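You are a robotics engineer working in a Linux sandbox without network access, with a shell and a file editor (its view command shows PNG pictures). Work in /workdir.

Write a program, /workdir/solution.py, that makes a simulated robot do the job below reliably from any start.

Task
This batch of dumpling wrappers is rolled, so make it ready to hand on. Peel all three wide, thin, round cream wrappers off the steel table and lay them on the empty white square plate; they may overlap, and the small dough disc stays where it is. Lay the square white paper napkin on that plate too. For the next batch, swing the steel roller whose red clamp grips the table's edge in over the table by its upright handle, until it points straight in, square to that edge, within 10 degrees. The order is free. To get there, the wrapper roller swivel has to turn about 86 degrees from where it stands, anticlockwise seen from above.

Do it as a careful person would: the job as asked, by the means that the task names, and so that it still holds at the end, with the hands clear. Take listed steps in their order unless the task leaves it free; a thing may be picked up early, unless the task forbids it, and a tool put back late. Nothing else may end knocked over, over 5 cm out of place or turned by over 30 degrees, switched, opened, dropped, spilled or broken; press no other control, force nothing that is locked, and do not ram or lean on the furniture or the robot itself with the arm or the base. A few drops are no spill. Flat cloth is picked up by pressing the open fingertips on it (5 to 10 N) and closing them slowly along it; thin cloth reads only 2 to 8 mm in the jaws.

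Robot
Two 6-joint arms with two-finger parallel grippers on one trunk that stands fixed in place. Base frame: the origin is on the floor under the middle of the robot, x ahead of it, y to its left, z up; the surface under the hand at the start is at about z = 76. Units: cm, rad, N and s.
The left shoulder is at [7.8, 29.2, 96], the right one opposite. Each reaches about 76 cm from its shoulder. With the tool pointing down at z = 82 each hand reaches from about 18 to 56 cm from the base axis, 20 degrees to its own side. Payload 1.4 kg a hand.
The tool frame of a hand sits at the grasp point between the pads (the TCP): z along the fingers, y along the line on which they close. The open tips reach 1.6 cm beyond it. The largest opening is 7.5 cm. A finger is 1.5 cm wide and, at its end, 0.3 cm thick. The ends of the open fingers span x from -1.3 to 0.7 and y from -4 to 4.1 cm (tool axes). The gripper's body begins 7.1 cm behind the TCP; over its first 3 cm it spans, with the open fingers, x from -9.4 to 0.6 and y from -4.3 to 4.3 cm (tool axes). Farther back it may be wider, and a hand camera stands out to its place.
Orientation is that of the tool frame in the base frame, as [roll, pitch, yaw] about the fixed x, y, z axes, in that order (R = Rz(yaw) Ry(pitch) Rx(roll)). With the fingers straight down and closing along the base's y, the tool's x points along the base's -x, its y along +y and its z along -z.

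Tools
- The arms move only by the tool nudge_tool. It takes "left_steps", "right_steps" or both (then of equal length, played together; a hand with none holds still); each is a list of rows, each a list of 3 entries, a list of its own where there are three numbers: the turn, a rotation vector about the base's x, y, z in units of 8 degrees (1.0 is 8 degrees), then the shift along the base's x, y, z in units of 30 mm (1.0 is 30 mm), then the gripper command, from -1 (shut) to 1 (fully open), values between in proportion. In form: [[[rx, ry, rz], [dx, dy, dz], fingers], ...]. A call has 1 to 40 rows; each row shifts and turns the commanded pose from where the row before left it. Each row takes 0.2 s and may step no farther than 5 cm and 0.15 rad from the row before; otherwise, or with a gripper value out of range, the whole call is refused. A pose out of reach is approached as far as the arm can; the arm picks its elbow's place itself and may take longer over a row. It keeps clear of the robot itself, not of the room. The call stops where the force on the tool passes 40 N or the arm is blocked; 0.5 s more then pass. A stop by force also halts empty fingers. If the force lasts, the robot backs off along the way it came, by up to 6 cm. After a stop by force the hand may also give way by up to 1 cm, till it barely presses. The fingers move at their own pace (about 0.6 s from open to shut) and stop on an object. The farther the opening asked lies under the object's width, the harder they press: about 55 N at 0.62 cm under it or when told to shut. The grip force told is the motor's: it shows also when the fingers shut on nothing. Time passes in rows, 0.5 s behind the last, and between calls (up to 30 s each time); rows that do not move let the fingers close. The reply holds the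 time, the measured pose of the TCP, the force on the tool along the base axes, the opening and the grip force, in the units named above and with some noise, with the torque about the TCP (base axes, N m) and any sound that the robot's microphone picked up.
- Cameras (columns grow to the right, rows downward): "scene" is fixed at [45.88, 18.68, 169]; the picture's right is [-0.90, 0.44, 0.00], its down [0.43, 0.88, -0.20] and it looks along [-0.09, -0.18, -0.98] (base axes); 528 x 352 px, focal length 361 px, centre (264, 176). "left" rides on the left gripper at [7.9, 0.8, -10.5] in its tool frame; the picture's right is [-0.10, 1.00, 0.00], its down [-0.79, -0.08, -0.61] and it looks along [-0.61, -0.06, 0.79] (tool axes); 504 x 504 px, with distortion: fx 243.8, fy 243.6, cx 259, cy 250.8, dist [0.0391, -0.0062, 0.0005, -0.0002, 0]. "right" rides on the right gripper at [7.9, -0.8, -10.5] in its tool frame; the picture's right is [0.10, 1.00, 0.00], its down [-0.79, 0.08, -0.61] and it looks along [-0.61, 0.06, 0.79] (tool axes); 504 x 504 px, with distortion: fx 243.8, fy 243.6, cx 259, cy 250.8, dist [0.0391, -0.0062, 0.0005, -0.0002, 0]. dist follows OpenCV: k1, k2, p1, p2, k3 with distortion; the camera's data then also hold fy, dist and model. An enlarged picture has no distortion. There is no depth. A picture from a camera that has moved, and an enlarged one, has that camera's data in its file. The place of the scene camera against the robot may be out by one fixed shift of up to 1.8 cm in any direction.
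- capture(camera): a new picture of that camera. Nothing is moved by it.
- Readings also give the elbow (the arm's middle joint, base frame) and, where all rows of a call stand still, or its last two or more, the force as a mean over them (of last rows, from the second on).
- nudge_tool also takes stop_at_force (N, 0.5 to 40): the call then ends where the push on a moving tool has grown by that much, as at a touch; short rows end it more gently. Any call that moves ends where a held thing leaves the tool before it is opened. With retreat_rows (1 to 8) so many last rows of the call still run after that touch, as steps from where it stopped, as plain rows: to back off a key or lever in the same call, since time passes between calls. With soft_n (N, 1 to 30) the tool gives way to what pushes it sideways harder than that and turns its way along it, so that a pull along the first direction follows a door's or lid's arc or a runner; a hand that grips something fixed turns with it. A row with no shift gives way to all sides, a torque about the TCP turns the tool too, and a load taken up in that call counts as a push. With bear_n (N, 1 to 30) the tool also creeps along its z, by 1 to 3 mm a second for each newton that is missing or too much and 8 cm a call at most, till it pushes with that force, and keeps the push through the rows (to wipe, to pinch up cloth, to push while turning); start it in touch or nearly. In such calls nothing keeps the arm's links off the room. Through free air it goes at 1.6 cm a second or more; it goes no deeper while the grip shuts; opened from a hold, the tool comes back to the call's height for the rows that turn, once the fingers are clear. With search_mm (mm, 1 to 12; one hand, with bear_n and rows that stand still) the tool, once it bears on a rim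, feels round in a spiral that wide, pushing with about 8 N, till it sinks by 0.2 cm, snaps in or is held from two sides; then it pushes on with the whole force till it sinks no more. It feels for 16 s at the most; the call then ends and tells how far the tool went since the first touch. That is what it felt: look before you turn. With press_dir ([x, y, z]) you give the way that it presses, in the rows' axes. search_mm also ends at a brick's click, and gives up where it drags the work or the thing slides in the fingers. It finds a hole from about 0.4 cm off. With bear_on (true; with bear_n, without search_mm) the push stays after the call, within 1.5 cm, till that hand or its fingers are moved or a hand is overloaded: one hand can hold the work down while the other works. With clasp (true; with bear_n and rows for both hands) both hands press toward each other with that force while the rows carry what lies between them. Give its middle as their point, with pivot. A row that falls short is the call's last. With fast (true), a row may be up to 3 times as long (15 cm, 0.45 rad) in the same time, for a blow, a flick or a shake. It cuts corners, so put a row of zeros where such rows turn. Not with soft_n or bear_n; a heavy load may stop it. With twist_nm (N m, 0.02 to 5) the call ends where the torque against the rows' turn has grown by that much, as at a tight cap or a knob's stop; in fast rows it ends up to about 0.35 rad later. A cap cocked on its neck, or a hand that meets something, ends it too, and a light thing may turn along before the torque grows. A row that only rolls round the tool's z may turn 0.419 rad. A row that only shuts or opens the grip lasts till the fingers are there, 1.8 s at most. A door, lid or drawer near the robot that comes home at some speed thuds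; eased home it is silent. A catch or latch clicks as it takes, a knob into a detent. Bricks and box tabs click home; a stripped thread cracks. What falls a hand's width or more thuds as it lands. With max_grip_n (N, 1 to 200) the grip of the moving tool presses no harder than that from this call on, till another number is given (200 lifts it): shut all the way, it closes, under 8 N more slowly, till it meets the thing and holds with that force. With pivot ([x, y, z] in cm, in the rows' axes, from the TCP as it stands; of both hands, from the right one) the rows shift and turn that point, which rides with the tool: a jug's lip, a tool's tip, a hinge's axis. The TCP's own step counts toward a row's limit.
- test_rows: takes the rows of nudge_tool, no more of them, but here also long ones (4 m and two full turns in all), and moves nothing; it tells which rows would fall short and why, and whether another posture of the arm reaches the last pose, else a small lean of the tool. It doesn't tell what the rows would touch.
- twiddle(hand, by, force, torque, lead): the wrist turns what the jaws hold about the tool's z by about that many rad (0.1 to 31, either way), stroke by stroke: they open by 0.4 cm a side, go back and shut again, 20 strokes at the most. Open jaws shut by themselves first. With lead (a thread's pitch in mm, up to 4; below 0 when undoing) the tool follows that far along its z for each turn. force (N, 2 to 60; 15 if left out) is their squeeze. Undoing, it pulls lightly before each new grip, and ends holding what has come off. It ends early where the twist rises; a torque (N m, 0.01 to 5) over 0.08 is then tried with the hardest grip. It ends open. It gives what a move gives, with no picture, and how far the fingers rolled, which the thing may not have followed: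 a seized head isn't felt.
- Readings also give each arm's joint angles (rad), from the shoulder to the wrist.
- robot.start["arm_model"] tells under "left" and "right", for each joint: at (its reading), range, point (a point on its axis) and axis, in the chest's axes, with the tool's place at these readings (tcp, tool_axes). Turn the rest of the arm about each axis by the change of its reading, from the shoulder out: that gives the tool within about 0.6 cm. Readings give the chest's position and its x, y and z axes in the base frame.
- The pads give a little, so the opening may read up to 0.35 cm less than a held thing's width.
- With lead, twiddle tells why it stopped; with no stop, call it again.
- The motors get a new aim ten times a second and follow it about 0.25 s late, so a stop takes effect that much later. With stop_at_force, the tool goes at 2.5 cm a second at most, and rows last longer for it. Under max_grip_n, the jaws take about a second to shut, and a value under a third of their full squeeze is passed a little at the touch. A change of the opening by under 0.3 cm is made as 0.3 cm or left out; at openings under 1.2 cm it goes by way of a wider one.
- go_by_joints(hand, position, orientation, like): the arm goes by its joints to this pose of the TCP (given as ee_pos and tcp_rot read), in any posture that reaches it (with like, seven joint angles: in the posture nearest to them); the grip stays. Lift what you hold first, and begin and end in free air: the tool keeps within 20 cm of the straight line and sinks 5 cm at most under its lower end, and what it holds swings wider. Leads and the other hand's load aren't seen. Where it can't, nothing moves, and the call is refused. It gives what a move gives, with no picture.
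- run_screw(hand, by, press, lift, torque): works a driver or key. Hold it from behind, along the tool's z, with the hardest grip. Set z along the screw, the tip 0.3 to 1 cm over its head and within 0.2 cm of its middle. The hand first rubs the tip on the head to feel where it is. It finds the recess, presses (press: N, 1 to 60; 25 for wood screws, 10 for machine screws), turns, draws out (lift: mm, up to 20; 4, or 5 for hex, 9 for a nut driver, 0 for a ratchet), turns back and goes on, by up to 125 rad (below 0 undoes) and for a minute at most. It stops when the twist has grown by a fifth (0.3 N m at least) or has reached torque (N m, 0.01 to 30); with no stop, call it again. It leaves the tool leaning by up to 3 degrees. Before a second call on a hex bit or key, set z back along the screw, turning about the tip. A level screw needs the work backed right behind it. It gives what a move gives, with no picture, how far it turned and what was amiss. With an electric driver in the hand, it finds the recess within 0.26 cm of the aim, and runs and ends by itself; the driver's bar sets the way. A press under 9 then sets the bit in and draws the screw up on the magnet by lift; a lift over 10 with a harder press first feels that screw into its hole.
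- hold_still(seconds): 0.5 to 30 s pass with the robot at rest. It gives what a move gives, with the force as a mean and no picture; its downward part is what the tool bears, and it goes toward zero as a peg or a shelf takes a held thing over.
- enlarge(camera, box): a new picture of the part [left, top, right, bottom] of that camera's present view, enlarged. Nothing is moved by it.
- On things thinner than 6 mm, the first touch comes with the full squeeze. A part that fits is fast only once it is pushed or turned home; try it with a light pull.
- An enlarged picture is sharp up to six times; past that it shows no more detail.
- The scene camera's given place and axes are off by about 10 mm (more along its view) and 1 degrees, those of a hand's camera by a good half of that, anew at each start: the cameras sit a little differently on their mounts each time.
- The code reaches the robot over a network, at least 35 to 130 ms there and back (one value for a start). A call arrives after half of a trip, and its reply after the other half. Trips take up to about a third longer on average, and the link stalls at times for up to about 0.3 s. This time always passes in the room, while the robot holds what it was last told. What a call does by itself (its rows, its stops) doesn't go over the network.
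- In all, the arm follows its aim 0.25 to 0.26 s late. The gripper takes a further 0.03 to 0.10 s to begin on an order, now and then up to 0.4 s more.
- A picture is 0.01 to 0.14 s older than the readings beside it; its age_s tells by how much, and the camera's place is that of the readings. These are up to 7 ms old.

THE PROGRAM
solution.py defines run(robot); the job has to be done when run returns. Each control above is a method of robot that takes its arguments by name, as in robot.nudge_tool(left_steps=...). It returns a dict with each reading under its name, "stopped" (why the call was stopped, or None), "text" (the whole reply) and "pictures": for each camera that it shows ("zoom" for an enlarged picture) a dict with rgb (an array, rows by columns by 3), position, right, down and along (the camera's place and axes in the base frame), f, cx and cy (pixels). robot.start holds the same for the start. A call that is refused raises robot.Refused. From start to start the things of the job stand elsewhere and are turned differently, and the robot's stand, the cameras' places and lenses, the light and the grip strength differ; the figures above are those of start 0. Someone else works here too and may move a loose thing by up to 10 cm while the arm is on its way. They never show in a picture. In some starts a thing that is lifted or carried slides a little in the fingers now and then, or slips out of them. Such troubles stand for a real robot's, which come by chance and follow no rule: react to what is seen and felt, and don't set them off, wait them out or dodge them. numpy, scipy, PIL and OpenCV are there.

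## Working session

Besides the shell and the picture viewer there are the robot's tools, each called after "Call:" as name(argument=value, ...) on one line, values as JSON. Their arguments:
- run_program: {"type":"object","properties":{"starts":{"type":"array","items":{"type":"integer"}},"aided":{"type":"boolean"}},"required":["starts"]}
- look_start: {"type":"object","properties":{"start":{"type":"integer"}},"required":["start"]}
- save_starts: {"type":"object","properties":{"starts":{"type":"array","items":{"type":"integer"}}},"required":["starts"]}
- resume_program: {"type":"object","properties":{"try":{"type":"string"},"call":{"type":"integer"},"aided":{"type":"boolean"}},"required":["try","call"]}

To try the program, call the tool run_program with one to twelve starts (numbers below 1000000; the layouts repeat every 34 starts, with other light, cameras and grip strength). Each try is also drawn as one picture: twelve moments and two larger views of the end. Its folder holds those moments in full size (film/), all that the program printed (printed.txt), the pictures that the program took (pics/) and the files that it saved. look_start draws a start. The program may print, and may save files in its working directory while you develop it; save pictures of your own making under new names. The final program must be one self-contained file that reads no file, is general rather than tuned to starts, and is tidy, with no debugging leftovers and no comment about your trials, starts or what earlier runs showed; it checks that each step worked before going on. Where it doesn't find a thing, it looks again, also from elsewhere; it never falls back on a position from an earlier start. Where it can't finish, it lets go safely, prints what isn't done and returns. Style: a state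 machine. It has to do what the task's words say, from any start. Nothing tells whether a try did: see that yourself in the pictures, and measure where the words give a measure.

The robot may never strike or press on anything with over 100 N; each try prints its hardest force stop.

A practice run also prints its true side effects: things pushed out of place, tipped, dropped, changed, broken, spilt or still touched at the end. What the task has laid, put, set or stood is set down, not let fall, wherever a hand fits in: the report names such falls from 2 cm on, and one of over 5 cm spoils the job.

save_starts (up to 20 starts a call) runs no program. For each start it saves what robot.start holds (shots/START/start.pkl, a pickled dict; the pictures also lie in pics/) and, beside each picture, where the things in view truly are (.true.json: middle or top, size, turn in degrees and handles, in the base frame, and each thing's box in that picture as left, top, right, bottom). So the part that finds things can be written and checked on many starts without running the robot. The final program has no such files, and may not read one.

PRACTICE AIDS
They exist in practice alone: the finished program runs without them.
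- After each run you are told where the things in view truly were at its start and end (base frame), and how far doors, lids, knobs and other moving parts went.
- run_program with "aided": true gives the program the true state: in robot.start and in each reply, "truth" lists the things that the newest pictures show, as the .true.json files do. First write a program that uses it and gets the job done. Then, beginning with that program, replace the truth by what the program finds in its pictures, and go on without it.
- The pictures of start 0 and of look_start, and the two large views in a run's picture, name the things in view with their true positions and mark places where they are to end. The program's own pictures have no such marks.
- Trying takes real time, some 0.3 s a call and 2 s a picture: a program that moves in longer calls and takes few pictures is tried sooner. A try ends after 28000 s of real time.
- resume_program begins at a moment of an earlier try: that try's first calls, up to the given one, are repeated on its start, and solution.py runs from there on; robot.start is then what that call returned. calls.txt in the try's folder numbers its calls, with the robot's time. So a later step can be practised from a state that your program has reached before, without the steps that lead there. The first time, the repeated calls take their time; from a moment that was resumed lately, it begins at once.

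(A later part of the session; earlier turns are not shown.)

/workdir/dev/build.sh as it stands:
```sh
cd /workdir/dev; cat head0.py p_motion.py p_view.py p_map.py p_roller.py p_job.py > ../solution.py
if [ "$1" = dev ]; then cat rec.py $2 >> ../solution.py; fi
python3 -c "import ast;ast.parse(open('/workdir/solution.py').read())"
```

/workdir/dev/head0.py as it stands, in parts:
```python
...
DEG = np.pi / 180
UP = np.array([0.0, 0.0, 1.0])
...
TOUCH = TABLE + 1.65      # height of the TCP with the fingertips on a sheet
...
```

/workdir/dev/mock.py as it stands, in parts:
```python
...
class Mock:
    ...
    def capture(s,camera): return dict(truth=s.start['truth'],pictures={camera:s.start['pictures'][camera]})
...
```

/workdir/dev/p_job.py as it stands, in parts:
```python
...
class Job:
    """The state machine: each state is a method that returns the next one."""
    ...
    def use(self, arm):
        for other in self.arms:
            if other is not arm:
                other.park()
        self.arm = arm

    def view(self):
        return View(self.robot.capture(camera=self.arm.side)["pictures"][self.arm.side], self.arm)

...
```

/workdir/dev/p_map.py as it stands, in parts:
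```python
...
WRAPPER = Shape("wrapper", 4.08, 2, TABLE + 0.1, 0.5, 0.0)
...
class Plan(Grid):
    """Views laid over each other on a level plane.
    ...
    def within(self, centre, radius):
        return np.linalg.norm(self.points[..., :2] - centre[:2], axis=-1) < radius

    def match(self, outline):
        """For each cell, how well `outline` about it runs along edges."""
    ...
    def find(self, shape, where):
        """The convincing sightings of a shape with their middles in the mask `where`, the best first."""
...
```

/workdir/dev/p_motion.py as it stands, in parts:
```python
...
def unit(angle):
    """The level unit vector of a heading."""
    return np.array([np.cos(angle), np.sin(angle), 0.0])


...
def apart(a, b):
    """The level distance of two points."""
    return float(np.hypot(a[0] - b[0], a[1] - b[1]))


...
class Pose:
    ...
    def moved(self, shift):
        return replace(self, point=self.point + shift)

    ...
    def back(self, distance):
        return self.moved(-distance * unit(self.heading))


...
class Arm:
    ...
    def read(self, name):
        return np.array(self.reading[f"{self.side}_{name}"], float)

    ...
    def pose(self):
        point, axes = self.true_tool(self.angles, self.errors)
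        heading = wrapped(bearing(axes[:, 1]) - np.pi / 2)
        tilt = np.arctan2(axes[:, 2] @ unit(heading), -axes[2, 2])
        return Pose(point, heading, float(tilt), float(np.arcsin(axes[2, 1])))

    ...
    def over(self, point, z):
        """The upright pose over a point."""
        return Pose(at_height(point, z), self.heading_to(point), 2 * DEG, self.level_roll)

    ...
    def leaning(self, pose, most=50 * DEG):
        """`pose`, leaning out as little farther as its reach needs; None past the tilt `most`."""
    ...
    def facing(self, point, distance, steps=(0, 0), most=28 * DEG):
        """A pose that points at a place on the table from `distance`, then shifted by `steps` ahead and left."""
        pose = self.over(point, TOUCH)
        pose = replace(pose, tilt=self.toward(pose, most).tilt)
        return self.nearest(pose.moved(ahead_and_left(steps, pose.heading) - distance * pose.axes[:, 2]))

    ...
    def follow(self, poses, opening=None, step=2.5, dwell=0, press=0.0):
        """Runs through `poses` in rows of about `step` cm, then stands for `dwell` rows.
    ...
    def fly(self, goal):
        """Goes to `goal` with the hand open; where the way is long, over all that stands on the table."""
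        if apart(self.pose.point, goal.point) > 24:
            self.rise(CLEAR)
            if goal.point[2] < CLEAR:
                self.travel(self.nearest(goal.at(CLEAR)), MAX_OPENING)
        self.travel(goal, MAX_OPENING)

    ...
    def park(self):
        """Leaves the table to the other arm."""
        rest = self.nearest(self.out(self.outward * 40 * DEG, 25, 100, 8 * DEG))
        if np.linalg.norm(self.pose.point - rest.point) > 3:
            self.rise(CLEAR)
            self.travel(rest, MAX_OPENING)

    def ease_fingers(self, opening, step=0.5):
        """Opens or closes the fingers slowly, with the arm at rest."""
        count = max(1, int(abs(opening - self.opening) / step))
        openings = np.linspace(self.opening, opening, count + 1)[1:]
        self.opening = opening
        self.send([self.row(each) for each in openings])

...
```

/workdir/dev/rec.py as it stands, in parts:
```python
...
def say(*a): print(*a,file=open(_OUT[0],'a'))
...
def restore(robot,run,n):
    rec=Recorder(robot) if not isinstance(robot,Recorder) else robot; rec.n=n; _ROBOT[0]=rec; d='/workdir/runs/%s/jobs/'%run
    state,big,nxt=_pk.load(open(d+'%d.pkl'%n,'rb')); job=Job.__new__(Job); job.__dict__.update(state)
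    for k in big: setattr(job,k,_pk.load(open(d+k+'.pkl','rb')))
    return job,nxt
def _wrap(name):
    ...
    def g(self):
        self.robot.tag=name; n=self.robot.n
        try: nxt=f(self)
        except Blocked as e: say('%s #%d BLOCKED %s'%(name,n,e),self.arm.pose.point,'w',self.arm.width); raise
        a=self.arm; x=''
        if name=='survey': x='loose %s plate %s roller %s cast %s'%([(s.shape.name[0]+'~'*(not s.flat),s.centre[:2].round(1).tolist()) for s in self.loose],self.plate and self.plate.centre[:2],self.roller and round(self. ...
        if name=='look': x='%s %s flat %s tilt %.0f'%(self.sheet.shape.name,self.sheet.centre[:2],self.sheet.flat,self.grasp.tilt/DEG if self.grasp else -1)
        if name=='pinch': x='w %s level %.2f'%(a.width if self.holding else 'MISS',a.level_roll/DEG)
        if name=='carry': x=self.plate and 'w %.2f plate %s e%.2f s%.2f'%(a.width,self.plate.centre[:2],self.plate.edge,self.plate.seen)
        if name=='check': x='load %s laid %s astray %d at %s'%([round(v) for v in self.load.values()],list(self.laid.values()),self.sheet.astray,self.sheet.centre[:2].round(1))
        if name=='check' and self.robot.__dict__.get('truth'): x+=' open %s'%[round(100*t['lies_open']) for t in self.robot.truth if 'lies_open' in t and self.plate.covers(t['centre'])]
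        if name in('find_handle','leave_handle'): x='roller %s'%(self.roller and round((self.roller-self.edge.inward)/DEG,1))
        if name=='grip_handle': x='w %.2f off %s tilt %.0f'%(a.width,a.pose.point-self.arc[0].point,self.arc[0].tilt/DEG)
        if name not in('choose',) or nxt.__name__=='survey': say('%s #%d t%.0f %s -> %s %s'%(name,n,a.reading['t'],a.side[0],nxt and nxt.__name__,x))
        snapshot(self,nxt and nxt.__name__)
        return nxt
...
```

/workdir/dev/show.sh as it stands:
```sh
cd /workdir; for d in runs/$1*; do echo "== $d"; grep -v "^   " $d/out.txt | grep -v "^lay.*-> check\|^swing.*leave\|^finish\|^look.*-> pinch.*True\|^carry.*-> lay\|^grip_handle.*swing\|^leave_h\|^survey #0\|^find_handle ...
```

Call:
run_program(starts=[6800,6804,6809,6811,6824,6832])

```text
start 6800: the program ran to its end; ended at 332 s after 180 calls; force stops 0; side effects: none; picture: runs/035_start6800/film.png
truly, at the start (base frame, cm): finished dumpling wrapper middle [59.0, 31.0, 76.1], its own corners [[56.2, 33.9, 76.1], [56.2, 28.3, 76.1], [61.9, 28.0, 76.1], [61.8, 33.7, 76.1]], 100% lying open; plate of wrappers middle [46.2, 14.0, 77.0], turned -4.0 degrees; finished dumpling wrapper middle [47.0, 31.0, 76.1], its own corners [[44.1, 33.9, 76.1], [44.2, 28.2, 76.1], [50.0, 28.0, 76.1], [49.9, 33.9, 76.1]], 100% lying open; finished dumpling wrapper middle [65.0, 19.0, 76.1], its own corners [[62.2, 22.0, 76.1], [61.9, 16.1, 76.1], [68.1, 16.5, 76.1], [68.0, 21.8, 76.1]], 100% lying open; paper napkin middle [65.0, 2.0, 76.1], its own corners [[58.9, 5.5, 76.0], [60.9, -3.7, 76.0], [70.5, -1.9, 76.0], [68.7, 7.4, 76.1]], 100% lying open; wrapper roller swivel middle [37.6, -12.1, 78.1], turned to 0.0 degrees (shut 0.0, open 360.0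); wrapper roller middle [39.0, -25.6, 78.0], turned to 0.0 degrees (shut 0.0, open 360.0); wrapper roller handle middle [40.8, -38.0, 81.7], turned to -0.0 degrees (shut 0.0, open 30.0); dough disc middle [45.0, -4.0, 76.5]; dough piece middle [70.2, -17.9, 77.2]; dough piece middle [71.5, -15.3, 77.3]; dough piece middle [75.8, -16.7, 77.1]; dough piece middle [74.9, -11.8, 77.2]; dough piece middle [77.2, -22.4, 77.2]; dough piece middle [77.9, -18.8, 77.1]
truly, at the end (base frame, cm): plate of wrappers middle [46.2, 14.0, 77.0], turned -4.0 degrees; finished dumpling wrapper middle [45.2, 12.8, 77.7], its own corners [[42.1, 14.7, 77.0], [43.1, 10.7, 77.1], [47.9, 12.3, 77.8], [47.8, 15.4, 77.3]], 80% lying open; finished dumpling wrapper middle [46.9, 15.5, 76.9], its own corners [[44.2, 18.5, 76.9], [43.8, 12.9, 77.1], [49.9, 12.9, 76.9], [50.0, 18.2, 77.0]], 100% lying open; paper napkin middle [45.6, 14.2, 78.1], its own corners [[40.4, 16.1, 79.1], [42.0, 8.7, 78.9], [51.4, 11.1, 78.3], [47.8, 19.8, 77.0]], 88% lying open; wrapper roller swivel middle [38.1, -11.6, 78.1], turned to 83.6 degrees (shut 0.0, open 360.0)
truly, parts that move: wrapper roller swivel turns from 0 (shut) to 360 (open) degrees: 0 at the start, -2.5 to 83.6 on the way, 83.6 at the end; wrapper roller turns from 0 (shut) to 360 (open) degrees: 0 at the start, -1051.7 to 30.9 on the way, -1051.7 at the end; wrapper roller handle turns from 0 (shut) to 30 (open) degrees: -0 at the start, -0 to -0 on the way, -0 at the end
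Done.

start 6804: the program ran to its end; ended at 300 s after 155 calls; force stops 0; side effects: none; picture: runs/035_start6804/film.png
truly, at the start (base frame, cm): finished dumpling wrapper middle [59.0, 31.0, 76.1], its own corners [[56.2, 33.9, 76.1], [56.2, 28.3, 76.1], [61.9, 28.0, 76.1], [61.8, 33.7, 76.1]], 100% lying open; plate of wrappers middle [43.3, 13.4, 77.0], turned -105.0 degrees; finished dumpling wrapper middle [47.0, 31.0, 76.1], its own corners [[44.1, 33.9, 76.1], [44.2, 28.2, 76.1], [50.0, 28.0, 76.1], [49.9, 33.9, 76.1]], 100% lying open; finished dumpling wrapper middle [65.0, 19.0, 76.1], its own corners [[62.2, 22.0, 76.1], [61.9, 16.1, 76.1], [68.1, 16.5, 76.1], [68.0, 21.8, 76.1]], 100% lying open; paper napkin middle [65.0, 2.0, 76.1], its own corners [[58.9, 5.5, 76.0], [60.9, -3.7, 76.0], [70.5, -1.9, 76.0], [68.7, 7.4, 76.1]], 100% lying open; wrapper roller swivel middle [37.6, -12.1, 78.1], turned to 0.0 degrees (shut 0.0, open 360.0); dough disc middle [45.0, -4.0, 76.5]; wrapper roller middle [39.0, -25.6, 78.0], turned to 0.0 degrees (shut 0.0, open 360.0); wrapper roller handle middle [40.8, -38.0, 81.7], turned to -0.0 degrees (shut 0.0, open 30.0); dough piece middle [72.9, 9.9, 77.2]
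truly, at the end (base frame, cm): plate of wrappers middle [43.3, 13.4, 77.0], turned -105.0 degrees; finished dumpling wrapper middle [42.6, 11.9, 77.6], its own corners [[40.6, 15.1, 77.2], [39.7, 11.1, 77.5], [44.1, 8.9, 77.3], [46.1, 13.1, 77.1]], 81% lying open; finished dumpling wrapper middle [44.2, 15.1, 76.9], its own corners [[42.9, 19.0, 76.9], [40.3, 13.7, 77.0], [46.1, 11.6, 76.9], [48.1, 16.5, 77.0]], 100% lying open; paper napkin middle [42.2, 13.5, 78.3], its own corners [[38.4, 14.9, 80.1], [38.5, 8.8, 80.5], [48.0, 10.8, 79.8], [44.3, 19.1, 77.3]], 82% lying open; wrapper roller swivel middle [38.1, -11.6, 78.1], turned to 83.9 degrees (shut 0.0, open 360.0)
truly, parts that move: wrapper roller swivel turns from 0 (shut) to 360 (open) degrees: 0 at the start, -2.4 to 83.9 on the way, 83.9 at the end; wrapper roller turns from 0 (shut) to 360 (open) degrees: 0 at the start, -1056.8 to 29.2 on the way, -1056.8 at the end; wrapper roller handle turns from 0 (shut) to 30 (open) degrees: -0 at the start, -0 to -0 on the way, -0 at the end
Done.

start 6809: the program ran to its end; ended at 323 s after 177 calls; force stops 0; side effects: none; picture: runs/035_start6809/film.png
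truly, at the start (base frame, cm): finished dumpling wrapper middle [64.0, 36.0, 76.1], its own corners [[61.2, 38.9, 76.1], [61.2, 33.3, 76.1], [66.9, 33.0, 76.1], [66.8, 38.7, 76.1]], 100% lying open; plate of wrappers middle [50.5, 19.1, 77.0], turned 98.0 degrees; finished dumpling wrapper middle [52.0, 36.0, 76.1], its own corners [[49.1, 38.9, 76.1], [49.2, 33.2, 76.1], [55.0, 33.0, 76.1], [54.9, 38.9, 76.1]], 100% lying open; finished dumpling wrapper middle [70.0, 24.0, 76.1], its own corners [[67.2, 27.0, 76.1], [66.9, 21.1, 76.1], [73.1, 21.5, 76.1], [73.0, 26.8, 76.1]], 100% lying open; paper napkin middle [70.0, 7.0, 76.1], its own corners [[63.9, 10.5, 76.0], [65.9, 1.3, 76.0], [75.5, 3.1, 76.0], [73.7, 12.4, 76.1]], 100% lying open; wrapper roller swivel middle [42.6, -7.1, 78.1], turned to 0.0 degrees (shut 0.0, open 360.0); wrapper roller middle [44.0, -20.6, 78.0], turned to 0.0 degrees (shut 0.0, open 360.0); wrapper roller handle middle [45.8, -33.0, 81.7], turned to -0.0 degrees (shut 0.0, open 30.0); dough disc middle [50.0, 1.0, 76.5]; dough piece middle [75.2, -12.9, 77.2]; dough piece middle [76.6, -10.3, 77.3]
truly, at the end (base frame, cm): plate of wrappers middle [50.5, 19.1, 77.0], turned 98.0 degrees; finished dumpling wrapper middle [49.7, 18.2, 77.5], its own corners [[47.2, 21.2, 77.1], [47.0, 16.8, 77.4], [51.9, 14.8, 77.4], [52.9, 20.3, 77.2]], 96% lying open; finished dumpling wrapper middle [50.6, 20.8, 76.9], its own corners [[47.8, 23.8, 76.9], [47.5, 18.0, 76.9], [53.6, 18.2, 76.9], [53.6, 23.6, 76.9]], 100% lying open; paper napkin middle [50.5, 18.8, 78.0], its own corners [[45.0, 20.0, 79.0], [47.5, 13.3, 79.1], [53.8, 15.8, 76.8], [52.2, 24.6, 77.1]], 80% lying open; wrapper roller swivel middle [43.1, -6.6, 78.1], turned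 to 85.3 degrees (shut 0.0, open 360.0)
truly, parts that move: wrapper roller swivel turns from 0 (shut) to 360 (open) degrees: 0 at the start, -1.3 to 85.3 on the way, 85.3 at the end; wrapper roller turns from 0 (shut) to 360 (open) degrees: 0 at the start, -1073.3 to 16.7 on the way, -1073.3 at the end; wrapper roller handle turns from 0 (shut) to 30 (open) degrees: -0 at the start, -0 to -0 on the way, -0 at the end
Done.

start 6811: the program ran to its end; ended at 1414 s after 896 calls; force stops 0; side effects: none; picture: runs/035_start6811/film.png
truly, at the start (base frame, cm): finished dumpling wrapper middle [59.0, 31.0, 76.1], its own corners [[56.2, 33.9, 76.1], [56.2, 28.3, 76.1], [61.9, 28.0, 76.1], [61.8, 33.7, 76.1]], 100% lying open; plate of wrappers middle [43.7, 14.3, 77.0], turned 84.0 degrees; finished dumpling wrapper middle [47.0, 31.0, 76.1], its own corners [[44.1, 33.9, 76.1], [44.2, 28.2, 76.1], [50.0, 28.0, 76.1], [49.9, 33.9, 76.1]], 100% lying open; finished dumpling wrapper middle [65.0, 19.0, 76.1], its own corners [[62.2, 22.0, 76.1], [61.9, 16.1, 76.1], [68.1, 16.5, 76.1], [68.0, 21.8, 76.1]], 100% lying open; paper napkin middle [65.0, 2.0, 76.1], its own corners [[58.9, 5.5, 76.0], [60.9, -3.7, 76.0], [70.5, -1.9, 76.0], [68.7, 7.4, 76.1]], 100% lying open; wrapper roller swivel middle [37.6, -12.1, 78.1], turned to 0.0 degrees (shut 0.0, open 360.0); wrapper roller middle [39.0, -25.6, 78.0], turned to 0.0 degrees (shut 0.0, open 360.0); wrapper roller handle middle [40.8, -38.0, 81.7], turned to -0.0 degrees (shut 0.0, open 30.0); dough disc middle [45.0, -4.0, 76.5]; dough piece middle [70.2, -17.9, 77.2]; dough piece middle [71.5, -15.3, 77.3]; dough piece middle [75.8, -16.7, 77.1]; dough piece middle [74.9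, -11.8, 77.2]; dough piece middle [77.9, -18.8, 77.1]
truly, at the end (base frame, cm): finished dumpling wrapper middle [44.0, 13.9, 77.3], its own corners [[42.3, 17.1, 77.0], [41.0, 12.2, 77.2], [45.0, 11.1, 77.0], [47.6, 15.0, 77.0]], 86% lying open; plate of wrappers middle [43.7, 14.3, 77.0], turned 84.0 degrees; finished dumpling wrapper middle [42.1, 58.0, 76.1], its own corners [[46.1, 58.8, 76.1], [41.3, 61.9, 76.1], [37.9, 57.3, 76.1], [42.8, 54.1, 76.1]], 100% lying open; finished dumpling wrapper middle [44.5, 15.6, 76.9], its own corners [[42.0, 18.7, 76.9], [41.1, 13.6, 76.9], [47.3, 12.7, 76.9], [47.8, 18.0, 76.9]], 100% lying open; paper napkin middle [43.1, 15.0, 77.9], its own corners [[36.7, 16.2, 77.8], [39.7, 10.1, 79.0], [49.0, 12.4, 79.1], [45.4, 20.8, 77.2]], 90% lying open; wrapper roller swivel middle [38.1, -11.6, 78.1], turned to 84.0 degrees (shut 0.0, open 360.0)
truly, parts that move: wrapper roller swivel turns from 0 (shut) to 360 (open) degrees: 0 at the start, -2.1 to 84 on the way, 84 at the end; wrapper roller turns from 0 (shut) to 360 (open) degrees: 0 at the start, -1058.5 to 26.9 on the way, -1058.5 at the end; wrapper roller handle turns from 0 (shut) to 30 (open) degrees: -0 at the start, -0 to -0 on the way, -0 at the end
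Not done: 1 wrapper(s) not seen on the plate.

start 6824: the program ran to its end; ended at 849 s after 498 calls; force stops 0; side effects: none; picture: runs/035_start6824/film.png
truly, at the start (base frame, cm): finished dumpling wrapper middle [19.8, 70.7, 76.1], its own corners [[15.7, 70.8, 76.1], [19.7, 66.9, 76.1], [23.9, 70.7, 76.1], [19.8, 74.7, 76.1]], 100% lying open; plate of wrappers middle [23.1, 47.6, 77.0], turned 20.0 degrees; finished dumpling wrapper middle [11.3, 62.2, 76.1], its own corners [[7.1, 62.2, 76.1], [11.3, 58.3, 76.1], [15.5, 62.2, 76.1], [11.3, 66.3, 76.1]], 100% lying open; finished dumpling wrapper middle [32.5, 66.5, 76.1], its own corners [[28.4, 66.6, 76.1], [32.4, 62.3, 76.1], [36.5, 66.9, 76.1], [32.6, 70.6, 76.1]], 100% lying open; paper napkin middle [44.5, 54.5, 76.1], its own corners [[37.7, 52.6, 76.0], [45.7, 47.5, 76.0], [51.2, 55.6, 76.0], [43.3, 60.9, 76.1]], 100% lying open; wrapper roller swivel middle [35.2, 25.1, 78.1], turned to 0.0 degrees (shut 0.0, open 360.0); dough disc middle [34.6, 36.0, 76.5]; wrapper roller middle [45.7, 16.6, 78.0], turned to 0.0 degrees (shut 0.0, open 360.0); dough piece middle [44.5, 65.6, 77.2]; wrapper roller handle middle [55.8, 9.1, 81.7], turned to -0.0 degrees (shut 0.0, open 30.0); dough piece middle [51.6, 63.0, 77.2]; dough piece middle [54.9, 61.5, 77.2]; dough piece middle [61.4, 46.9, 77.3]; dough piece middle [62.3, 44.1, 77.2]; dough piece middle [61.2, 51.7, 77.2]; dough piece middle [48.5, 69.1, 77.2]
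truly, at the end (base frame, cm): plate of wrappers middle [23.1, 47.6, 77.0], turned 20.0 degrees; finished dumpling wrapper middle [21.4, 48.6, 76.9], its own corners [[17.5, 49.6, 77.0], [20.4, 44.5, 77.0], [25.4, 48.3, 76.9], [22.4, 52.6, 76.9]], 100% lying open; paper napkin middle [22.8, 48.1, 77.9], its own corners [[17.5, 44.8, 77.6], [24.4, 41.9, 78.0], [29.0, 50.0, 77.1], [20.4, 53.9, 77.2]], 91% lying open; wrapper roller swivel middle [35.1, 25.8, 78.1], turned to 86.2 degrees (shut 0.0, open 360.0); dough disc middle [34.6, 36.0, 76.5]; wrapper roller middle [44.3, 35.7, 78.0], turned to -1082.3 degrees (shut 0.0, open 360.0); wrapper roller handle middle [52.5, 45.3, 81.7], turned to -0.0 degrees (shut 0.0, open 30.0); dough piece middle [44.5, 65.6, 77.2]; dough piece middle [51.6, 63.0, 77.2]; dough piece middle [48.5, 69.1, 77.2]; dough piece middle [54.9, 61.5, 77.2]; dough piece middle [39.7, 76.3, 77.1]; dough piece middle [52.4, 66.5, 77.2]; dough piece middle [48.1, 72.4, 77.3]; dough piece middle [38.5, 79.2, 77.2]; dough piece middle [55.4, 65.6, 77.2]
truly, parts that move: wrapper roller swivel turns from 0 (shut) to 360 (open) degrees: 0 at the start, -2.2 to 86.2 on the way, 86.2 at the end; wrapper roller turns from 0 (shut) to 360 (open) degrees: 0 at the start, -1082.3 to 27.6 on the way, -1082.3 at the end; wrapper roller handle turns from 0 (shut) to 30 (open) degrees: -0 at the start, -0 to -0 on the way, -0 at the end
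Done.

start 6832: the program ran to its end; ended at 355 s after 180 calls; force stops 0; side effects: none; picture: runs/035_start6832/film.png
truly, at the start (base frame, cm): finished dumpling wrapper middle [64.0, 31.0, 76.1], its own corners [[61.2, 33.9, 76.1], [61.2, 28.3, 76.1], [66.9, 28.0, 76.1], [66.8, 33.7, 76.1]], 100% lying open; plate of wrappers middle [49.9, 12.9, 77.0], turned -99.0 degrees; finished dumpling wrapper middle [52.0, 31.0, 76.1], its own corners [[49.1, 33.9, 76.1], [49.2, 28.2, 76.1], [55.0, 28.0, 76.1], [54.9, 33.9, 76.1]], 100% lying open; finished dumpling wrapper middle [70.0, 19.0, 76.1], its own corners [[67.2, 22.0, 76.1], [66.9, 16.1, 76.1], [73.1, 16.5, 76.1], [73.0, 21.8, 76.1]], 100% lying open; paper napkin middle [70.0, 2.0, 76.1], its own corners [[63.9, 5.5, 76.0], [65.9, -3.7, 76.0], [75.5, -1.9, 76.0], [73.7, 7.4, 76.1]], 100% lying open; wrapper roller swivel middle [42.6, -12.1, 78.1], turned to 0.0 degrees (shut 0.0, open 360.0); wrapper roller middle [44.0, -25.6, 78.0], turned to 0.0 degrees (shut 0.0, open 360.0); wrapper roller handle middle [45.8, -38.0, 81.7], turned to -0.0 degrees (shut 0.0, open 30.0); dough disc middle [50.0, -4.0, 76.5]; dough piece middle [75.2, -17.9, 77.2]; dough piece middle [76.5, -15.3, 77.3]
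truly, at the end (base frame, cm): plate of wrappers middle [49.9, 12.9, 77.0], turned -99.0 degrees; finished dumpling wrapper middle [50.9, 14.0, 76.9], its own corners [[49.0, 17.6, 76.9], [47.2, 12.2, 76.9], [53.2, 10.7, 76.9], [54.6, 15.9, 76.9]], 100% lying open; paper napkin middle [49.9, 12.2, 78.0], its own corners [[44.7, 15.0, 78.9], [45.3, 7.4, 78.0], [52.1, 8.9, 76.9], [53.7, 17.2, 77.0]], 88% lying open; wrapper roller swivel middle [43.1, -11.6, 78.1], turned to 83.9 degrees (shut 0.0, open 360.0)
truly, parts that move: wrapper roller swivel turns from 0 (shut) to 360 (open) degrees: 0 at the start, -1.7 to 83.9 on the way, 83.9 at the end; wrapper roller turns from 0 (shut) to 360 (open) degrees: 0 at the start, -1058.6 to 22 on the way, -1058.6 at the end; wrapper roller handle turns from 0 (shut) to 30 (open) degrees: -0 at the start, -0 to -0 on the way, -0 at the end
Done.
```

View /workdir/runs/035_start6811/film.png

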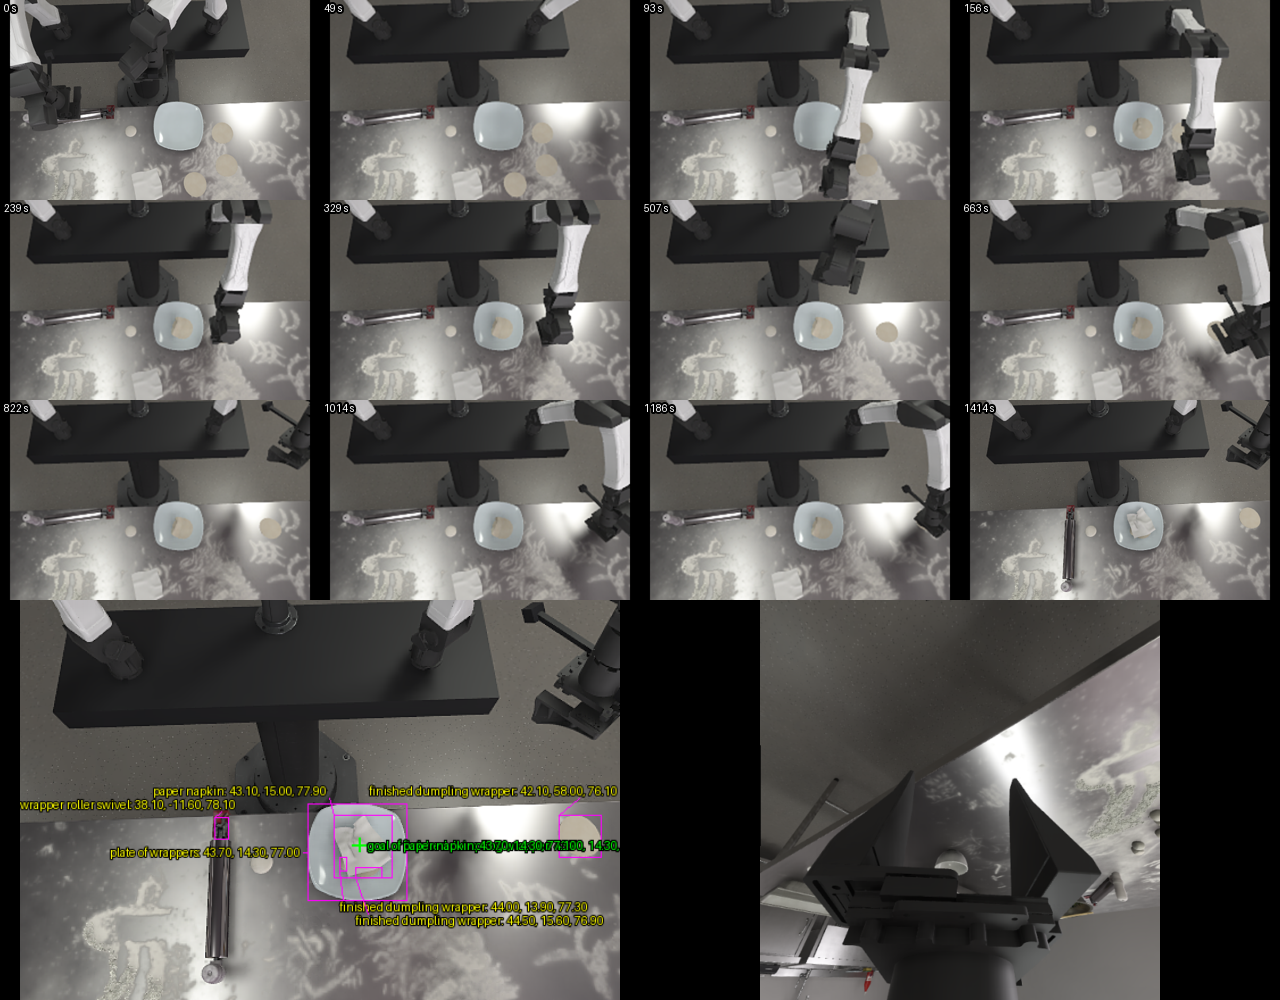

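```bash
cd /workdir; sed -n 30,75p runs/035_start6811/calls.txt | cut -c1-220; ls runs/035_start6811/pics | wc -l
```

```text
30 52.1 s nudge_tool
31 52.2 s capture
32 55.3 s nudge_tool
33 55.4 s capture
34 58.0 s nudge_tool
35 58.1 s capture
36 70.6 s nudge_tool
37 70.7 s capture
38 72.6 s nudge_tool
39 72.7 s capture
40 74.6 s nudge_tool
41 76.2 s nudge_tool
42 79.2 s nudge_tool
43 80.1 s nudge_tool
44 81.1 s nudge_tool
45 82.2 s nudge_tool
46 83.2 s nudge_tool
47 84.2 s nudge_tool
48 85.2 s nudge_tool
49 86.3 s nudge_tool
50 87.7 s nudge_tool
51 89.1 s nudge_tool
52 90.8 s nudge_tool
53 92.8 s nudge_tool
54 95.2 s nudge_tool
55 99.7 s nudge_tool
56 99.8 s capture
57 102.7 s nudge_tool
58 108.3 s nudge_tool
59 110.4 s nudge_tool
60 112.4 s nudge_tool
61 115.5 s nudge_tool
62 115.6 s capture
63 118.8 s nudge_tool
64 118.9 s capture
65 120.8 s nudge_tool
66 121.0 s capture
67 123.2 s nudge_tool
68 124.9 s nudge_tool
69 127.5 s nudge_tool
70 128.3 s nudge_tool
71 129.3 s nudge_tool
72 130.4 s nudge_tool
73 131.4 s nudge_tool
74 132.4 s nudge_tool
75 133.4 s nudge_tool
298
```

```bash
cd /workdir/dev; cat > x7.py <<'EOF'

_pinch=Job.pinch
def pinch(self):
    nxt=_pinch(self)
    if self.sheet.misses>=6: self.arm.park(); return None
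    return nxt
pinch.__name__='pinch'; Job.pinch=pinch
EOF
sh build.sh dev x7.py; cat x3.py; python3 - <<'EOF'
import re
for s in ('6824',):
    L=[l.split() for l in open('/workdir/runs/035_start%s/calls.txt'%s) if re.match(r'\d+ ',l)]
    # runs of nudge calls between captures
    out=[];n=0
    for l in L:
        if l[3]=='capture':
            if n>2: out.append((l[0],n))
            n=0
        else: n+=1
    print(out)
EOF
```

```text
def near_truth(job,name,p,cam=None):
    r=job.robot.capture(camera=cam or job.arm.side); T=[t for t in r['truth'] if name in t['name']]
    return min(T,key=lambda t:apart(t['centre'],p)) if T else None
def trial(job,c,side,opening,press,speed,droll,tilt):
    arm=job.arm
    g=arm.leaning(replace(arm.over(c,TOUCH),tilt=tilt*DEG)); g=g.back(np.sin(g.tilt)); L=unit(g.heading+np.pi/2); g=g.moved(side*(3.2-opening/2)*L); g=replace(g,roll=g.roll+droll*DEG)
    arm.follow([g.moved(2*UP)],opening,step=1.5,dwell=1); arm.follow([g],step=0.7); arm.follow([g],step=0.5,press=press,dwell=1)
    F=arm.read('force')[2]; M=arm.read('moment')@unit(g.heading); r=arm.pose.roll/DEG
    if speed=='step': arm.ease_fingers(1.5,.35)
    if speed=='slow': arm.shut(6)
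    if speed=='rock':
        arm.follow([replace(g,roll=g.roll+1.5*DEG)],press=press); arm.follow([replace(g,roll=g.roll+a*DEG) for a in(.5,-.5,-1.5,-.5,.5)],0,press=press)
    arm.shut(200); w=arm.width
    t=near_truth(job,'finished',c)
    arm.follow([g],step=.8,press=3); arm.ease_fingers(opening+.8,1); arm.follow([g.moved(4*UP)],step=1.2)
    return w,t,L,'F %.1f M %.2f r %.2f'%(F,M,r)
def run(robot):
    job,_=restore(robot,'019_start1043',34); arm=job.arms[0]; job.use(arm); rng=np.random.default_rng(SEED)
    W=[s.centre for s in job.loose if s.shape is WRAPPER]; job.loose=[]
    for i,c in enumerate(W):
        arm.fly(arm.facing(c,7)); f=Plan([job.view()],c,12,WRAPPER.z); f=f.find(WRAPPER,f.within(c,5))[0]; t=near_truth(job,'finished',c); off=f.centre-t['centre']
        g=arm.leaning(arm.over(f.centre,TOUCH)); arm.follow([g.moved(2*UP)],5.5,dwell=1); arm.follow([g],step=.7); arm.follow([g],press=8,dwell=1); arm.find_level(g,8); arm.follow([g.moved(4*UP)]); say('level',arm.level_roll/DEG)
        for k in range(COUNT):
            t=near_truth(job,'finished',t['centre']); p=np.array(t['centre'])+off; p[2]=76.1
            if t['lies_open']<.8: break
            v={a:b[rng.integers(len(b))] for a,b in FACT.items()}; side=np.sign((p-c)@unit(arm.heading_to(c)+np.pi/2)+rng.normal()*.5)
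            try: w,u,L,x=trial(job,p,side,**v)
            except Blocked as e: say('blocked',e); arm.ease_fingers(3); arm.rise(82); continue
            say('T',i,'top0 %.1f'%t['top_z'],*v.values(),'side %d'%side,'w %.2f top %.1f shift %.1f'%(w,u['top_z'],(np.array(u['centre'])-t['centre'])@L),x)
SEED=0; COUNT=18
FACT=dict(opening=[2.2,3.0],press=[6,12],speed=['fast','step','slow'],droll=[-1.2,0,1.2],tilt=[2,18])
[('5', 4), ('58', 16), ('64', 5), ('68', 3), ('88', 17), ('108', 17), ('128', 17), ('148', 17), ('168', 17), ('188', 17), ('208', 17), ('228', 17), ('247', 16), ('253', 5), ('261', 3), ('315', 17), ('335', 17), ('355', 17), ('375', 17), ('395', 17), ('415', 17), ('435', 17), ('454', 16), ('460', 5), ('477', 8), ('483', 5), ('497', 11)]
```

Call:
run_program(starts=[6811,6824])

```text
start 6811: the program ran to its end; ended at 364 s after 196 calls; force stops 0; side effects: none; picture: runs/036_start6811/film.png
truly, at the start (base frame, cm): finished dumpling wrapper middle [59.0, 31.0, 76.1], its own corners [[56.2, 33.9, 76.1], [56.2, 28.3, 76.1], [61.9, 28.0, 76.1], [61.8, 33.7, 76.1]], 100% lying open; plate of wrappers middle [43.7, 14.3, 77.0], turned 84.0 degrees; finished dumpling wrapper middle [47.0, 31.0, 76.1], its own corners [[44.1, 33.9, 76.1], [44.2, 28.2, 76.1], [50.0, 28.0, 76.1], [49.9, 33.9, 76.1]], 100% lying open; finished dumpling wrapper middle [65.0, 19.0, 76.1], its own corners [[62.2, 22.0, 76.1], [61.9, 16.1, 76.1], [68.1, 16.5, 76.1], [68.0, 21.8, 76.1]], 100% lying open; paper napkin middle [65.0, 2.0, 76.1], its own corners [[58.9, 5.5, 76.0], [60.9, -3.7, 76.0], [70.5, -1.9, 76.0], [68.7, 7.4, 76.1]], 100% lying open; wrapper roller swivel middle [37.6, -12.1, 78.1], turned to 0.0 degrees (shut 0.0, open 360.0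); wrapper roller middle [39.0, -25.6, 78.0], turned to 0.0 degrees (shut 0.0, open 360.0); wrapper roller handle middle [40.8, -38.0, 81.7], turned to -0.0 degrees (shut 0.0, open 30.0); dough disc middle [45.0, -4.0, 76.5]; dough piece middle [70.2, -17.9, 77.2]; dough piece middle [71.5, -15.3, 77.3]; dough piece middle [75.8, -16.7, 77.1]; dough piece middle [74.9, -11.8, 77.2]; dough piece middle [77.9, -18.8, 77.1]
truly, at the end (base frame, cm): plate of wrappers middle [43.7, 14.3, 77.0], turned 84.0 degrees; finished dumpling wrapper middle [43.8, 15.4, 76.9], its own corners [[40.8, 18.1, 76.9], [41.0, 12.4, 77.1], [47.1, 13.2, 76.9], [46.6, 18.4, 76.9]], 100% lying open; paper napkin middle [43.0, 13.8, 78.1], its own corners [[38.8, 17.1, 79.3], [38.2, 9.4, 79.4], [47.7, 9.4, 77.2], [46.6, 18.7, 76.9]], 89% lying open; wrapper roller swivel middle [38.1, -11.6, 78.1], turned to 84.0 degrees (shut 0.0, open 360.0)
truly, parts that move: wrapper roller swivel turns from 0 (shut) to 360 (open) degrees: 0 at the start, -2.1 to 84 on the way, 84 at the end; wrapper roller turns from 0 (shut) to 360 (open) degrees: 0 at the start, -1054.4 to 26.5 on the way, -1054.4 at the end; wrapper roller handle turns from 0 (shut) to 30 (open) degrees: -0 at the start, -0 to -0 on the way, -0 at the end
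Done.

start 6824: the program ran to its end; ended at 319 s after 188 calls; force stops 0; side effects: none; picture: runs/036_start6824/film.png
truly, at the start (base frame, cm): finished dumpling wrapper middle [19.8, 70.7, 76.1], its own corners [[15.7, 70.8, 76.1], [19.7, 66.9, 76.1], [23.9, 70.7, 76.1], [19.8, 74.7, 76.1]], 100% lying open; plate of wrappers middle [23.1, 47.6, 77.0], turned 20.0 degrees; finished dumpling wrapper middle [11.3, 62.2, 76.1], its own corners [[7.1, 62.2, 76.1], [11.3, 58.3, 76.1], [15.5, 62.2, 76.1], [11.3, 66.3, 76.1]], 100% lying open; finished dumpling wrapper middle [32.5, 66.5, 76.1], its own corners [[28.4, 66.6, 76.1], [32.4, 62.3, 76.1], [36.5, 66.9, 76.1], [32.6, 70.6, 76.1]], 100% lying open; paper napkin middle [44.5, 54.5, 76.1], its own corners [[37.7, 52.6, 76.0], [45.7, 47.5, 76.0], [51.2, 55.6, 76.0], [43.3, 60.9, 76.1]], 100% lying open; wrapper roller swivel middle [35.2, 25.1, 78.1], turned to 0.0 degrees (shut 0.0, open 360.0); dough disc middle [34.6, 36.0, 76.5]; wrapper roller middle [45.7, 16.6, 78.0], turned to 0.0 degrees (shut 0.0, open 360.0); dough piece middle [44.5, 65.6, 77.2]; wrapper roller handle middle [55.8, 9.1, 81.7], turned to -0.0 degrees (shut 0.0, open 30.0); dough piece middle [51.6, 63.0, 77.2]; dough piece middle [54.9, 61.5, 77.2]; dough piece middle [61.4, 46.9, 77.3]; dough piece middle [62.3, 44.1, 77.2]; dough piece middle [61.2, 51.7, 77.2]; dough piece middle [48.5, 69.1, 77.2]
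truly, at the end (base frame, cm): finished dumpling wrapper middle [23.0, 69.3, 76.1], its own corners [[19.1, 70.3, 76.1], [22.1, 65.6, 76.1], [27.0, 68.3, 76.1], [23.9, 73.2, 76.1]], 100% lying open; plate of wrappers middle [23.1, 47.6, 77.0], turned 20.0 degrees; finished dumpling wrapper middle [11.3, 62.2, 76.1], its own corners [[7.1, 62.2, 76.1], [11.3, 58.3, 76.1], [15.5, 62.2, 76.1], [11.3, 66.3, 76.1]], 100% lying open; finished dumpling wrapper middle [21.4, 49.0, 77.1], its own corners [[17.6, 48.7, 77.0], [21.3, 45.0, 78.1], [24.9, 49.8, 77.4], [21.5, 53.0, 77.0]], 96% lying open; paper napkin middle [44.5, 54.5, 76.1], its own corners [[37.7, 52.6, 76.0], [45.7, 47.5, 76.0], [51.2, 55.6, 76.0], [43.3, 60.9, 76.1]], 100% lying open; wrapper roller swivel middle [35.2, 25.1, 78.1], turned to 0.0 degrees (shut 0.0, open 360.0); dough disc middle [34.6, 36.0, 76.5]; dough piece middle [44.5, 65.6, 77.2]; dough piece middle [51.6, 63.0, 77.2]; dough piece middle [48.5, 69.1, 77.2]; dough piece middle [54.9, 61.5, 77.2]; dough piece middle [39.7, 76.3, 77.1]; dough piece middle [52.4, 66.5, 77.2]; dough piece middle [48.1, 72.4, 77.3]; wrapper roller middle [45.7, 16.6, 78.0], turned to 0.0 degrees (shut 0.0, open 360.0); dough piece middle [38.5, 79.2, 77.2]
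truly, parts that move: wrapper roller swivel turns from 0 (shut) to 360 (open) degrees: 0 at the start, 0 to 0 on the way, 0 at the end; wrapper roller turns from 0 (shut) to 360 (open) degrees: 0 at the start, 0 to 0 on the way, 0 at the end; wrapper roller handle turns from 0 (shut) to 30 (open) degrees: -0 at the start, -0 to -0 on the way, -0 at the end
Not done: 2 wrapper(s) not seen on the plate; 1 napkin(s) not seen on the plate; the roller not seen to point straight in.
```

```bash
cd /workdir/dev; sh show.sh 036_start6811 | grep pinch; sed -n '/^check/,$p' ../runs/036_start6824/out.txt | cut -c1-130 | head -75
```

```text
pinch #39 t97 l >choose w MISS level 1.26
pinch #59 t125 l >carry w 0.22 level -0.10
pinch #87 t174 l >choose w MISS level 0.51
pinch #107 t201 l >carry w 0.19 level -0.17
pinch #134 t254 l >carry w 0.27 level 0.63
pinch #165 t296 l >carry w 0.14 level 0.63
check #62 t120 l -> choose load [44, 0] laid [1] astray 0 at [20.9 51. ]
look #64 t130 l -> pinch wrapper [19.26 71.69] flat True tilt 20
     at z80.7 press 0 err [-0.04  0.11 -0.49] tilt -0.9 roll 0.0 Fz -1.4
     at z77.7 press 8 err [0.5  0.03 0.8 ] tilt 1.1 roll 0.0 Fz 11.9
        cmd 4.0 roll 3.95 M -0.21
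        cmd 2.8 roll 3.21 M -0.13
        cmd 1.6 roll 2.18 M -0.08
        cmd 0.4 roll 1.06 M 0.04
        cmd -0.8 roll 0.47 M 0.14
        cmd -2.0 roll -0.55 M 0.19
pinch #70 t152 l -> choose w MISS level 1.66
look #86 t159 l -> pinch wrapper [19.77 71.25] flat True tilt 20
     at z80.7 press 0 err [-0.07  0.12 -0.49] tilt -0.9 roll -0.0 Fz -1.8
     at z77.7 press 8 err [0.43 0.2  0.68] tilt 1.1 roll -0.1 Fz 12.4
        cmd 4.7 roll 4.52 M -0.23
        cmd 3.5 roll 3.57 M -0.14
        cmd 2.3 roll 2.76 M -0.10
        cmd 1.1 roll 1.53 M -0.11
        cmd -0.1 roll 0.95 M 0.06
        cmd -1.3 roll 0.15 M 0.18
pinch #90 t186 l -> choose w MISS level 1.54
look #106 t193 l -> pinch wrapper [21.22 71.3 ] flat True tilt 20
     at z80.7 press 0 err [-0.19  0.14 -0.5 ] tilt -1.1 roll 0.1 Fz -1.3
     at z77.7 press 8 err [0.44 0.2  0.71] tilt 1.1 roll -0.0 Fz 11.5
        cmd 4.5 roll 4.29 M -0.21
        cmd 3.3 roll 3.62 M -0.17
        cmd 2.1 roll 2.73 M -0.13
        cmd 0.9 roll 1.52 M -0.12
        cmd -0.3 roll 0.77 M 0.08
        cmd -1.5 roll -0.14 M 0.18
pinch #110 t217 l -> choose w MISS level 1.16
look #126 t223 l -> pinch wrapper [20.52 71.4 ] flat True tilt 20
     at z80.7 press 0 err [-0.16  0.14 -0.45] tilt -0.8 roll 0.0 Fz -1.8
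     at z77.7 press 9 err [0.39 0.15 0.7 ] tilt 1.0 roll 0.1 Fz 12.4
        cmd 4.2 roll 3.91 M -0.23
        cmd 3.0 roll 2.90 M -0.22
        cmd 1.8 roll 1.85 M -0.21
        cmd 0.6 roll 1.27 M 0.03
        cmd -0.6 roll 0.77 M 0.24
        cmd -1.8 roll -0.25 M 0.31
pinch #130 t252 l -> choose w MISS level 1.28
look #146 t258 l -> pinch wrapper [19.52 71.68] flat True tilt 20
     at z80.7 press 0 err [-0.18  0.06 -0.59] tilt -0.8 roll -0.0 Fz -1.5
     at z77.7 press 8 err [0.54 0.14 0.81] tilt 1.2 roll -0.1 Fz 11.6
        cmd 4.3 roll 3.64 M -0.47
        cmd 3.1 roll 2.89 M -0.34
        cmd 1.9 roll 1.60 M -0.22
        cmd 0.7 roll 1.11 M 0.08
        cmd -0.5 roll 0.72 M 0.32
        cmd -1.7 roll 0.19 M 0.40
pinch #150 t284 l -> choose w MISS level 1.42
look #166 t290 l -> pinch wrapper [21.84 70.7 ] flat True tilt 20
     at z80.7 press 0 err [-0.2  0.2 -0.6] tilt -0.8 roll -0.2 Fz -0.4
     at z77.7 press 8 err [0.26 0.19 0.7 ] tilt 0.9 roll -0.2 Fz 11.9
        cmd 4.4 roll 4.27 M -0.21
        cmd 3.2 roll 3.79 M -0.13
        cmd 2.0 roll 2.77 M -0.08
        cmd 0.8 roll 1.54 M -0.04
        cmd -0.4 roll 0.62 M 0.12
        cmd -1.6 roll -0.18 M 0.18
pinch #170 t314 l -> choose w MISS level 1.67
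```

```bash
cd /workdir/dev; ls ../runs/036_start6824/jobs | tr '\n' ' '
cat > x8.py <<'EOF'

def near_truth(job,p,name='finished'):
    r=job.robot.capture(camera=job.arm.side); T=[t for t in r['truth'] if name in t['name']]
    return min(T,key=lambda t:apart(t['centre'],p)) if T else None
def sweep(job,c,opening,press,tilt,close,rolls):
    arm=job.arm
    g=arm.leaning(replace(arm.over(c,TOUCH),tilt=tilt*DEG,roll=rolls[0]*DEG)); g=g.back(np.sin(g.tilt)); L=unit(g.heading+np.pi/2)
    arm.follow([g.moved(2*UP)],opening,step=1.5,dwell=1); arm.follow([g],step=0.7); arm.follow([g],step=0.5,press=press,dwell=1)
    t=near_truth(job,c); say('SWEEP op',opening,'press',press,'tilt %.0f'%(g.tilt/DEG),'close',close,'top',t['top_z'],t['centre'])
    for r in rolls:
        arm.follow([replace(g,roll=r*DEG)],step=2.4,press=press); M=arm.read('moment')@unit(g.heading); rr=arm.pose.roll/DEG; F=arm.read('force')
        arm.ease_fingers(opening-close,.35); u=near_truth(job,c); F2=arm.read('force'); M2=arm.read('moment')@unit(g.heading)
        arm.ease_fingers(opening,.35); v=near_truth(job,c)
        say('R cmd %.1f roll %.2f M %.2f Fz %.1f | M %.2f dFy %.1f shift %.2f top %.1f | back %.2f top %.1f'%(r,rr,M,F[2],M2,(F2-F)@L,(np.array(u['centre'])-t['centre'])@L,u['top_z'],(np.array(v['centre'])-t['centre'])@L,v['top_z']))
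        t=v
    arm.follow([g],step=.8); arm.follow([g.moved(4*UP)],step=1.2)
    return np.array(t['centre'])
def run(robot):
    job,_=restore(robot,'036_start6824',64); arm=job.arms[0]; job.use(arm)
    W=sorted([s.centre for s in job.loose if s.shape is WRAPPER],key=lambda c:-c[1]); job.loose=[]
    c=W[0]; arm.fly(arm.facing(c,7)); f=Plan([job.view()],c,12,WRAPPER.z); f=f.find(WRAPPER,f.within(c,5))[0]; t=near_truth(job,c); off=f.centre-t['centre']; say(t)
    p=f.centre
    for a in [(3.0,8,20,1.05,np.arange(2.5,-2.1,-.5)),(3.0,16,20,1.05,np.arange(3,-3.1,-.75)),(3.0,3,20,1.05,np.arange(2.5,-2.1,-.5))]:
        p=sweep(job,p,*a)+off
EOF
sh build.sh dev x8.py
```

```text
106.pkl 110.pkl 126.pkl 130.pkl 146.pkl 150.pkl 166.pkl 170.pkl 186.pkl 36.pkl 41.pkl 56.pkl 58.pkl 62.pkl 64.pkl 70.pkl 86.pkl 90.pkl first_plan.pkl 
```

Call:
resume_program(try="036_start6824", call=64, aided=true)

```text
start 6824: the program ran to its end; ended at 284 s after 166 calls; force stops 0; side effects: none; picture: runs/037_start6824/film.png
truly, at the start (base frame, cm): finished dumpling wrapper middle [19.8, 70.7, 76.1], its own corners [[15.7, 70.8, 76.1], [19.7, 66.9, 76.1], [23.9, 70.7, 76.1], [19.8, 74.7, 76.1]], 100% lying open; plate of wrappers middle [23.1, 47.6, 77.0], turned 20.0 degrees; finished dumpling wrapper middle [11.3, 62.2, 76.1], its own corners [[7.1, 62.2, 76.1], [11.3, 58.3, 76.1], [15.5, 62.2, 76.1], [11.3, 66.3, 76.1]], 100% lying open; finished dumpling wrapper middle [32.5, 66.5, 76.1], its own corners [[28.4, 66.6, 76.1], [32.4, 62.3, 76.1], [36.5, 66.9, 76.1], [32.6, 70.6, 76.1]], 100% lying open; paper napkin middle [44.5, 54.5, 76.1], its own corners [[37.7, 52.6, 76.0], [45.7, 47.5, 76.0], [51.2, 55.6, 76.0], [43.3, 60.9, 76.1]],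 100% lying open; wrapper roller swivel middle [35.2, 25.1, 78.1], turned to 0.0 degrees (shut 0.0, open 360.0); dough disc middle [34.6, 36.0, 76.5]; wrapper roller middle [45.7, 16.6, 78.0], turned to 0.0 degrees (shut 0.0, open 360.0); dough piece middle [44.5, 65.6, 77.2]; wrapper roller handle middle [55.8, 9.1, 81.7], turned to -0.0 degrees (shut 0.0, open 30.0); dough piece middle [51.6, 63.0, 77.2]; dough piece middle [54.9, 61.5, 77.2]; dough piece middle [61.4, 46.9, 77.3]; dough piece middle [62.3, 44.1, 77.2]; dough piece middle [61.2, 51.7, 77.2]; dough piece middle [48.5, 69.1, 77.2]
truly, at the end (base frame, cm): finished dumpling wrapper middle [20.2, 70.4, 76.1], its own corners [[16.3, 71.4, 76.1], [19.2, 66.6, 76.1], [24.2, 69.3, 76.1], [21.2, 74.2, 76.1]], 100% lying open; plate of wrappers middle [23.1, 47.6, 77.0], turned 20.0 degrees; finished dumpling wrapper middle [11.3, 62.2, 76.1], its own corners [[7.1, 62.2, 76.1], [11.3, 58.3, 76.1], [15.5, 62.2, 76.1], [11.3, 66.3, 76.1]], 100% lying open; finished dumpling wrapper middle [21.4, 49.0, 77.1], its own corners [[17.6, 48.7, 77.0], [21.3, 45.0, 78.1], [24.9, 49.8, 77.4], [21.5, 53.0, 77.0]], 96% lying open; paper napkin middle [44.5, 54.5, 76.1], its own corners [[37.7, 52.6, 76.0], [45.7, 47.5, 76.0], [51.2, 55.6, 76.0], [43.3, 60.9, 76.1]], 100% lying open; wrapper roller swivel middle [35.2, 25.1, 78.1], turned to 0.0 degrees (shut 0.0, open 360.0); dough piece middle [38.5, 79.2, 77.2]; dough piece middle [39.7, 76.3, 77.1]; dough piece middle [42.4, 77.8, 77.2]; dough piece middle [44.5, 65.6, 77.2]; dough piece middle [48.1, 72.4, 77.3]; dough piece middle [48.5, 69.1, 77.2]; dough piece middle [49.7, 76.4, 77.3]; dough piece middle [50.8, 73.5, 77.1]; dough piece middle [51.6, 63.0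, 77.2]; dough piece middle [52.4, 66.5, 77.2]
truly, parts that move: wrapper roller swivel turns from 0 (shut) to 360 (open) degrees: 0 at the start, 0 to 0 on the way, 0 at the end; wrapper roller turns from 0 (shut) to 360 (open) degrees: 0 at the start, 0 to 0 on the way, 0 at the end; wrapper roller handle turns from 0 (shut) to 30 (open) degrees: -0 at the start, -0 to -0 on the way, -0 at the end
```

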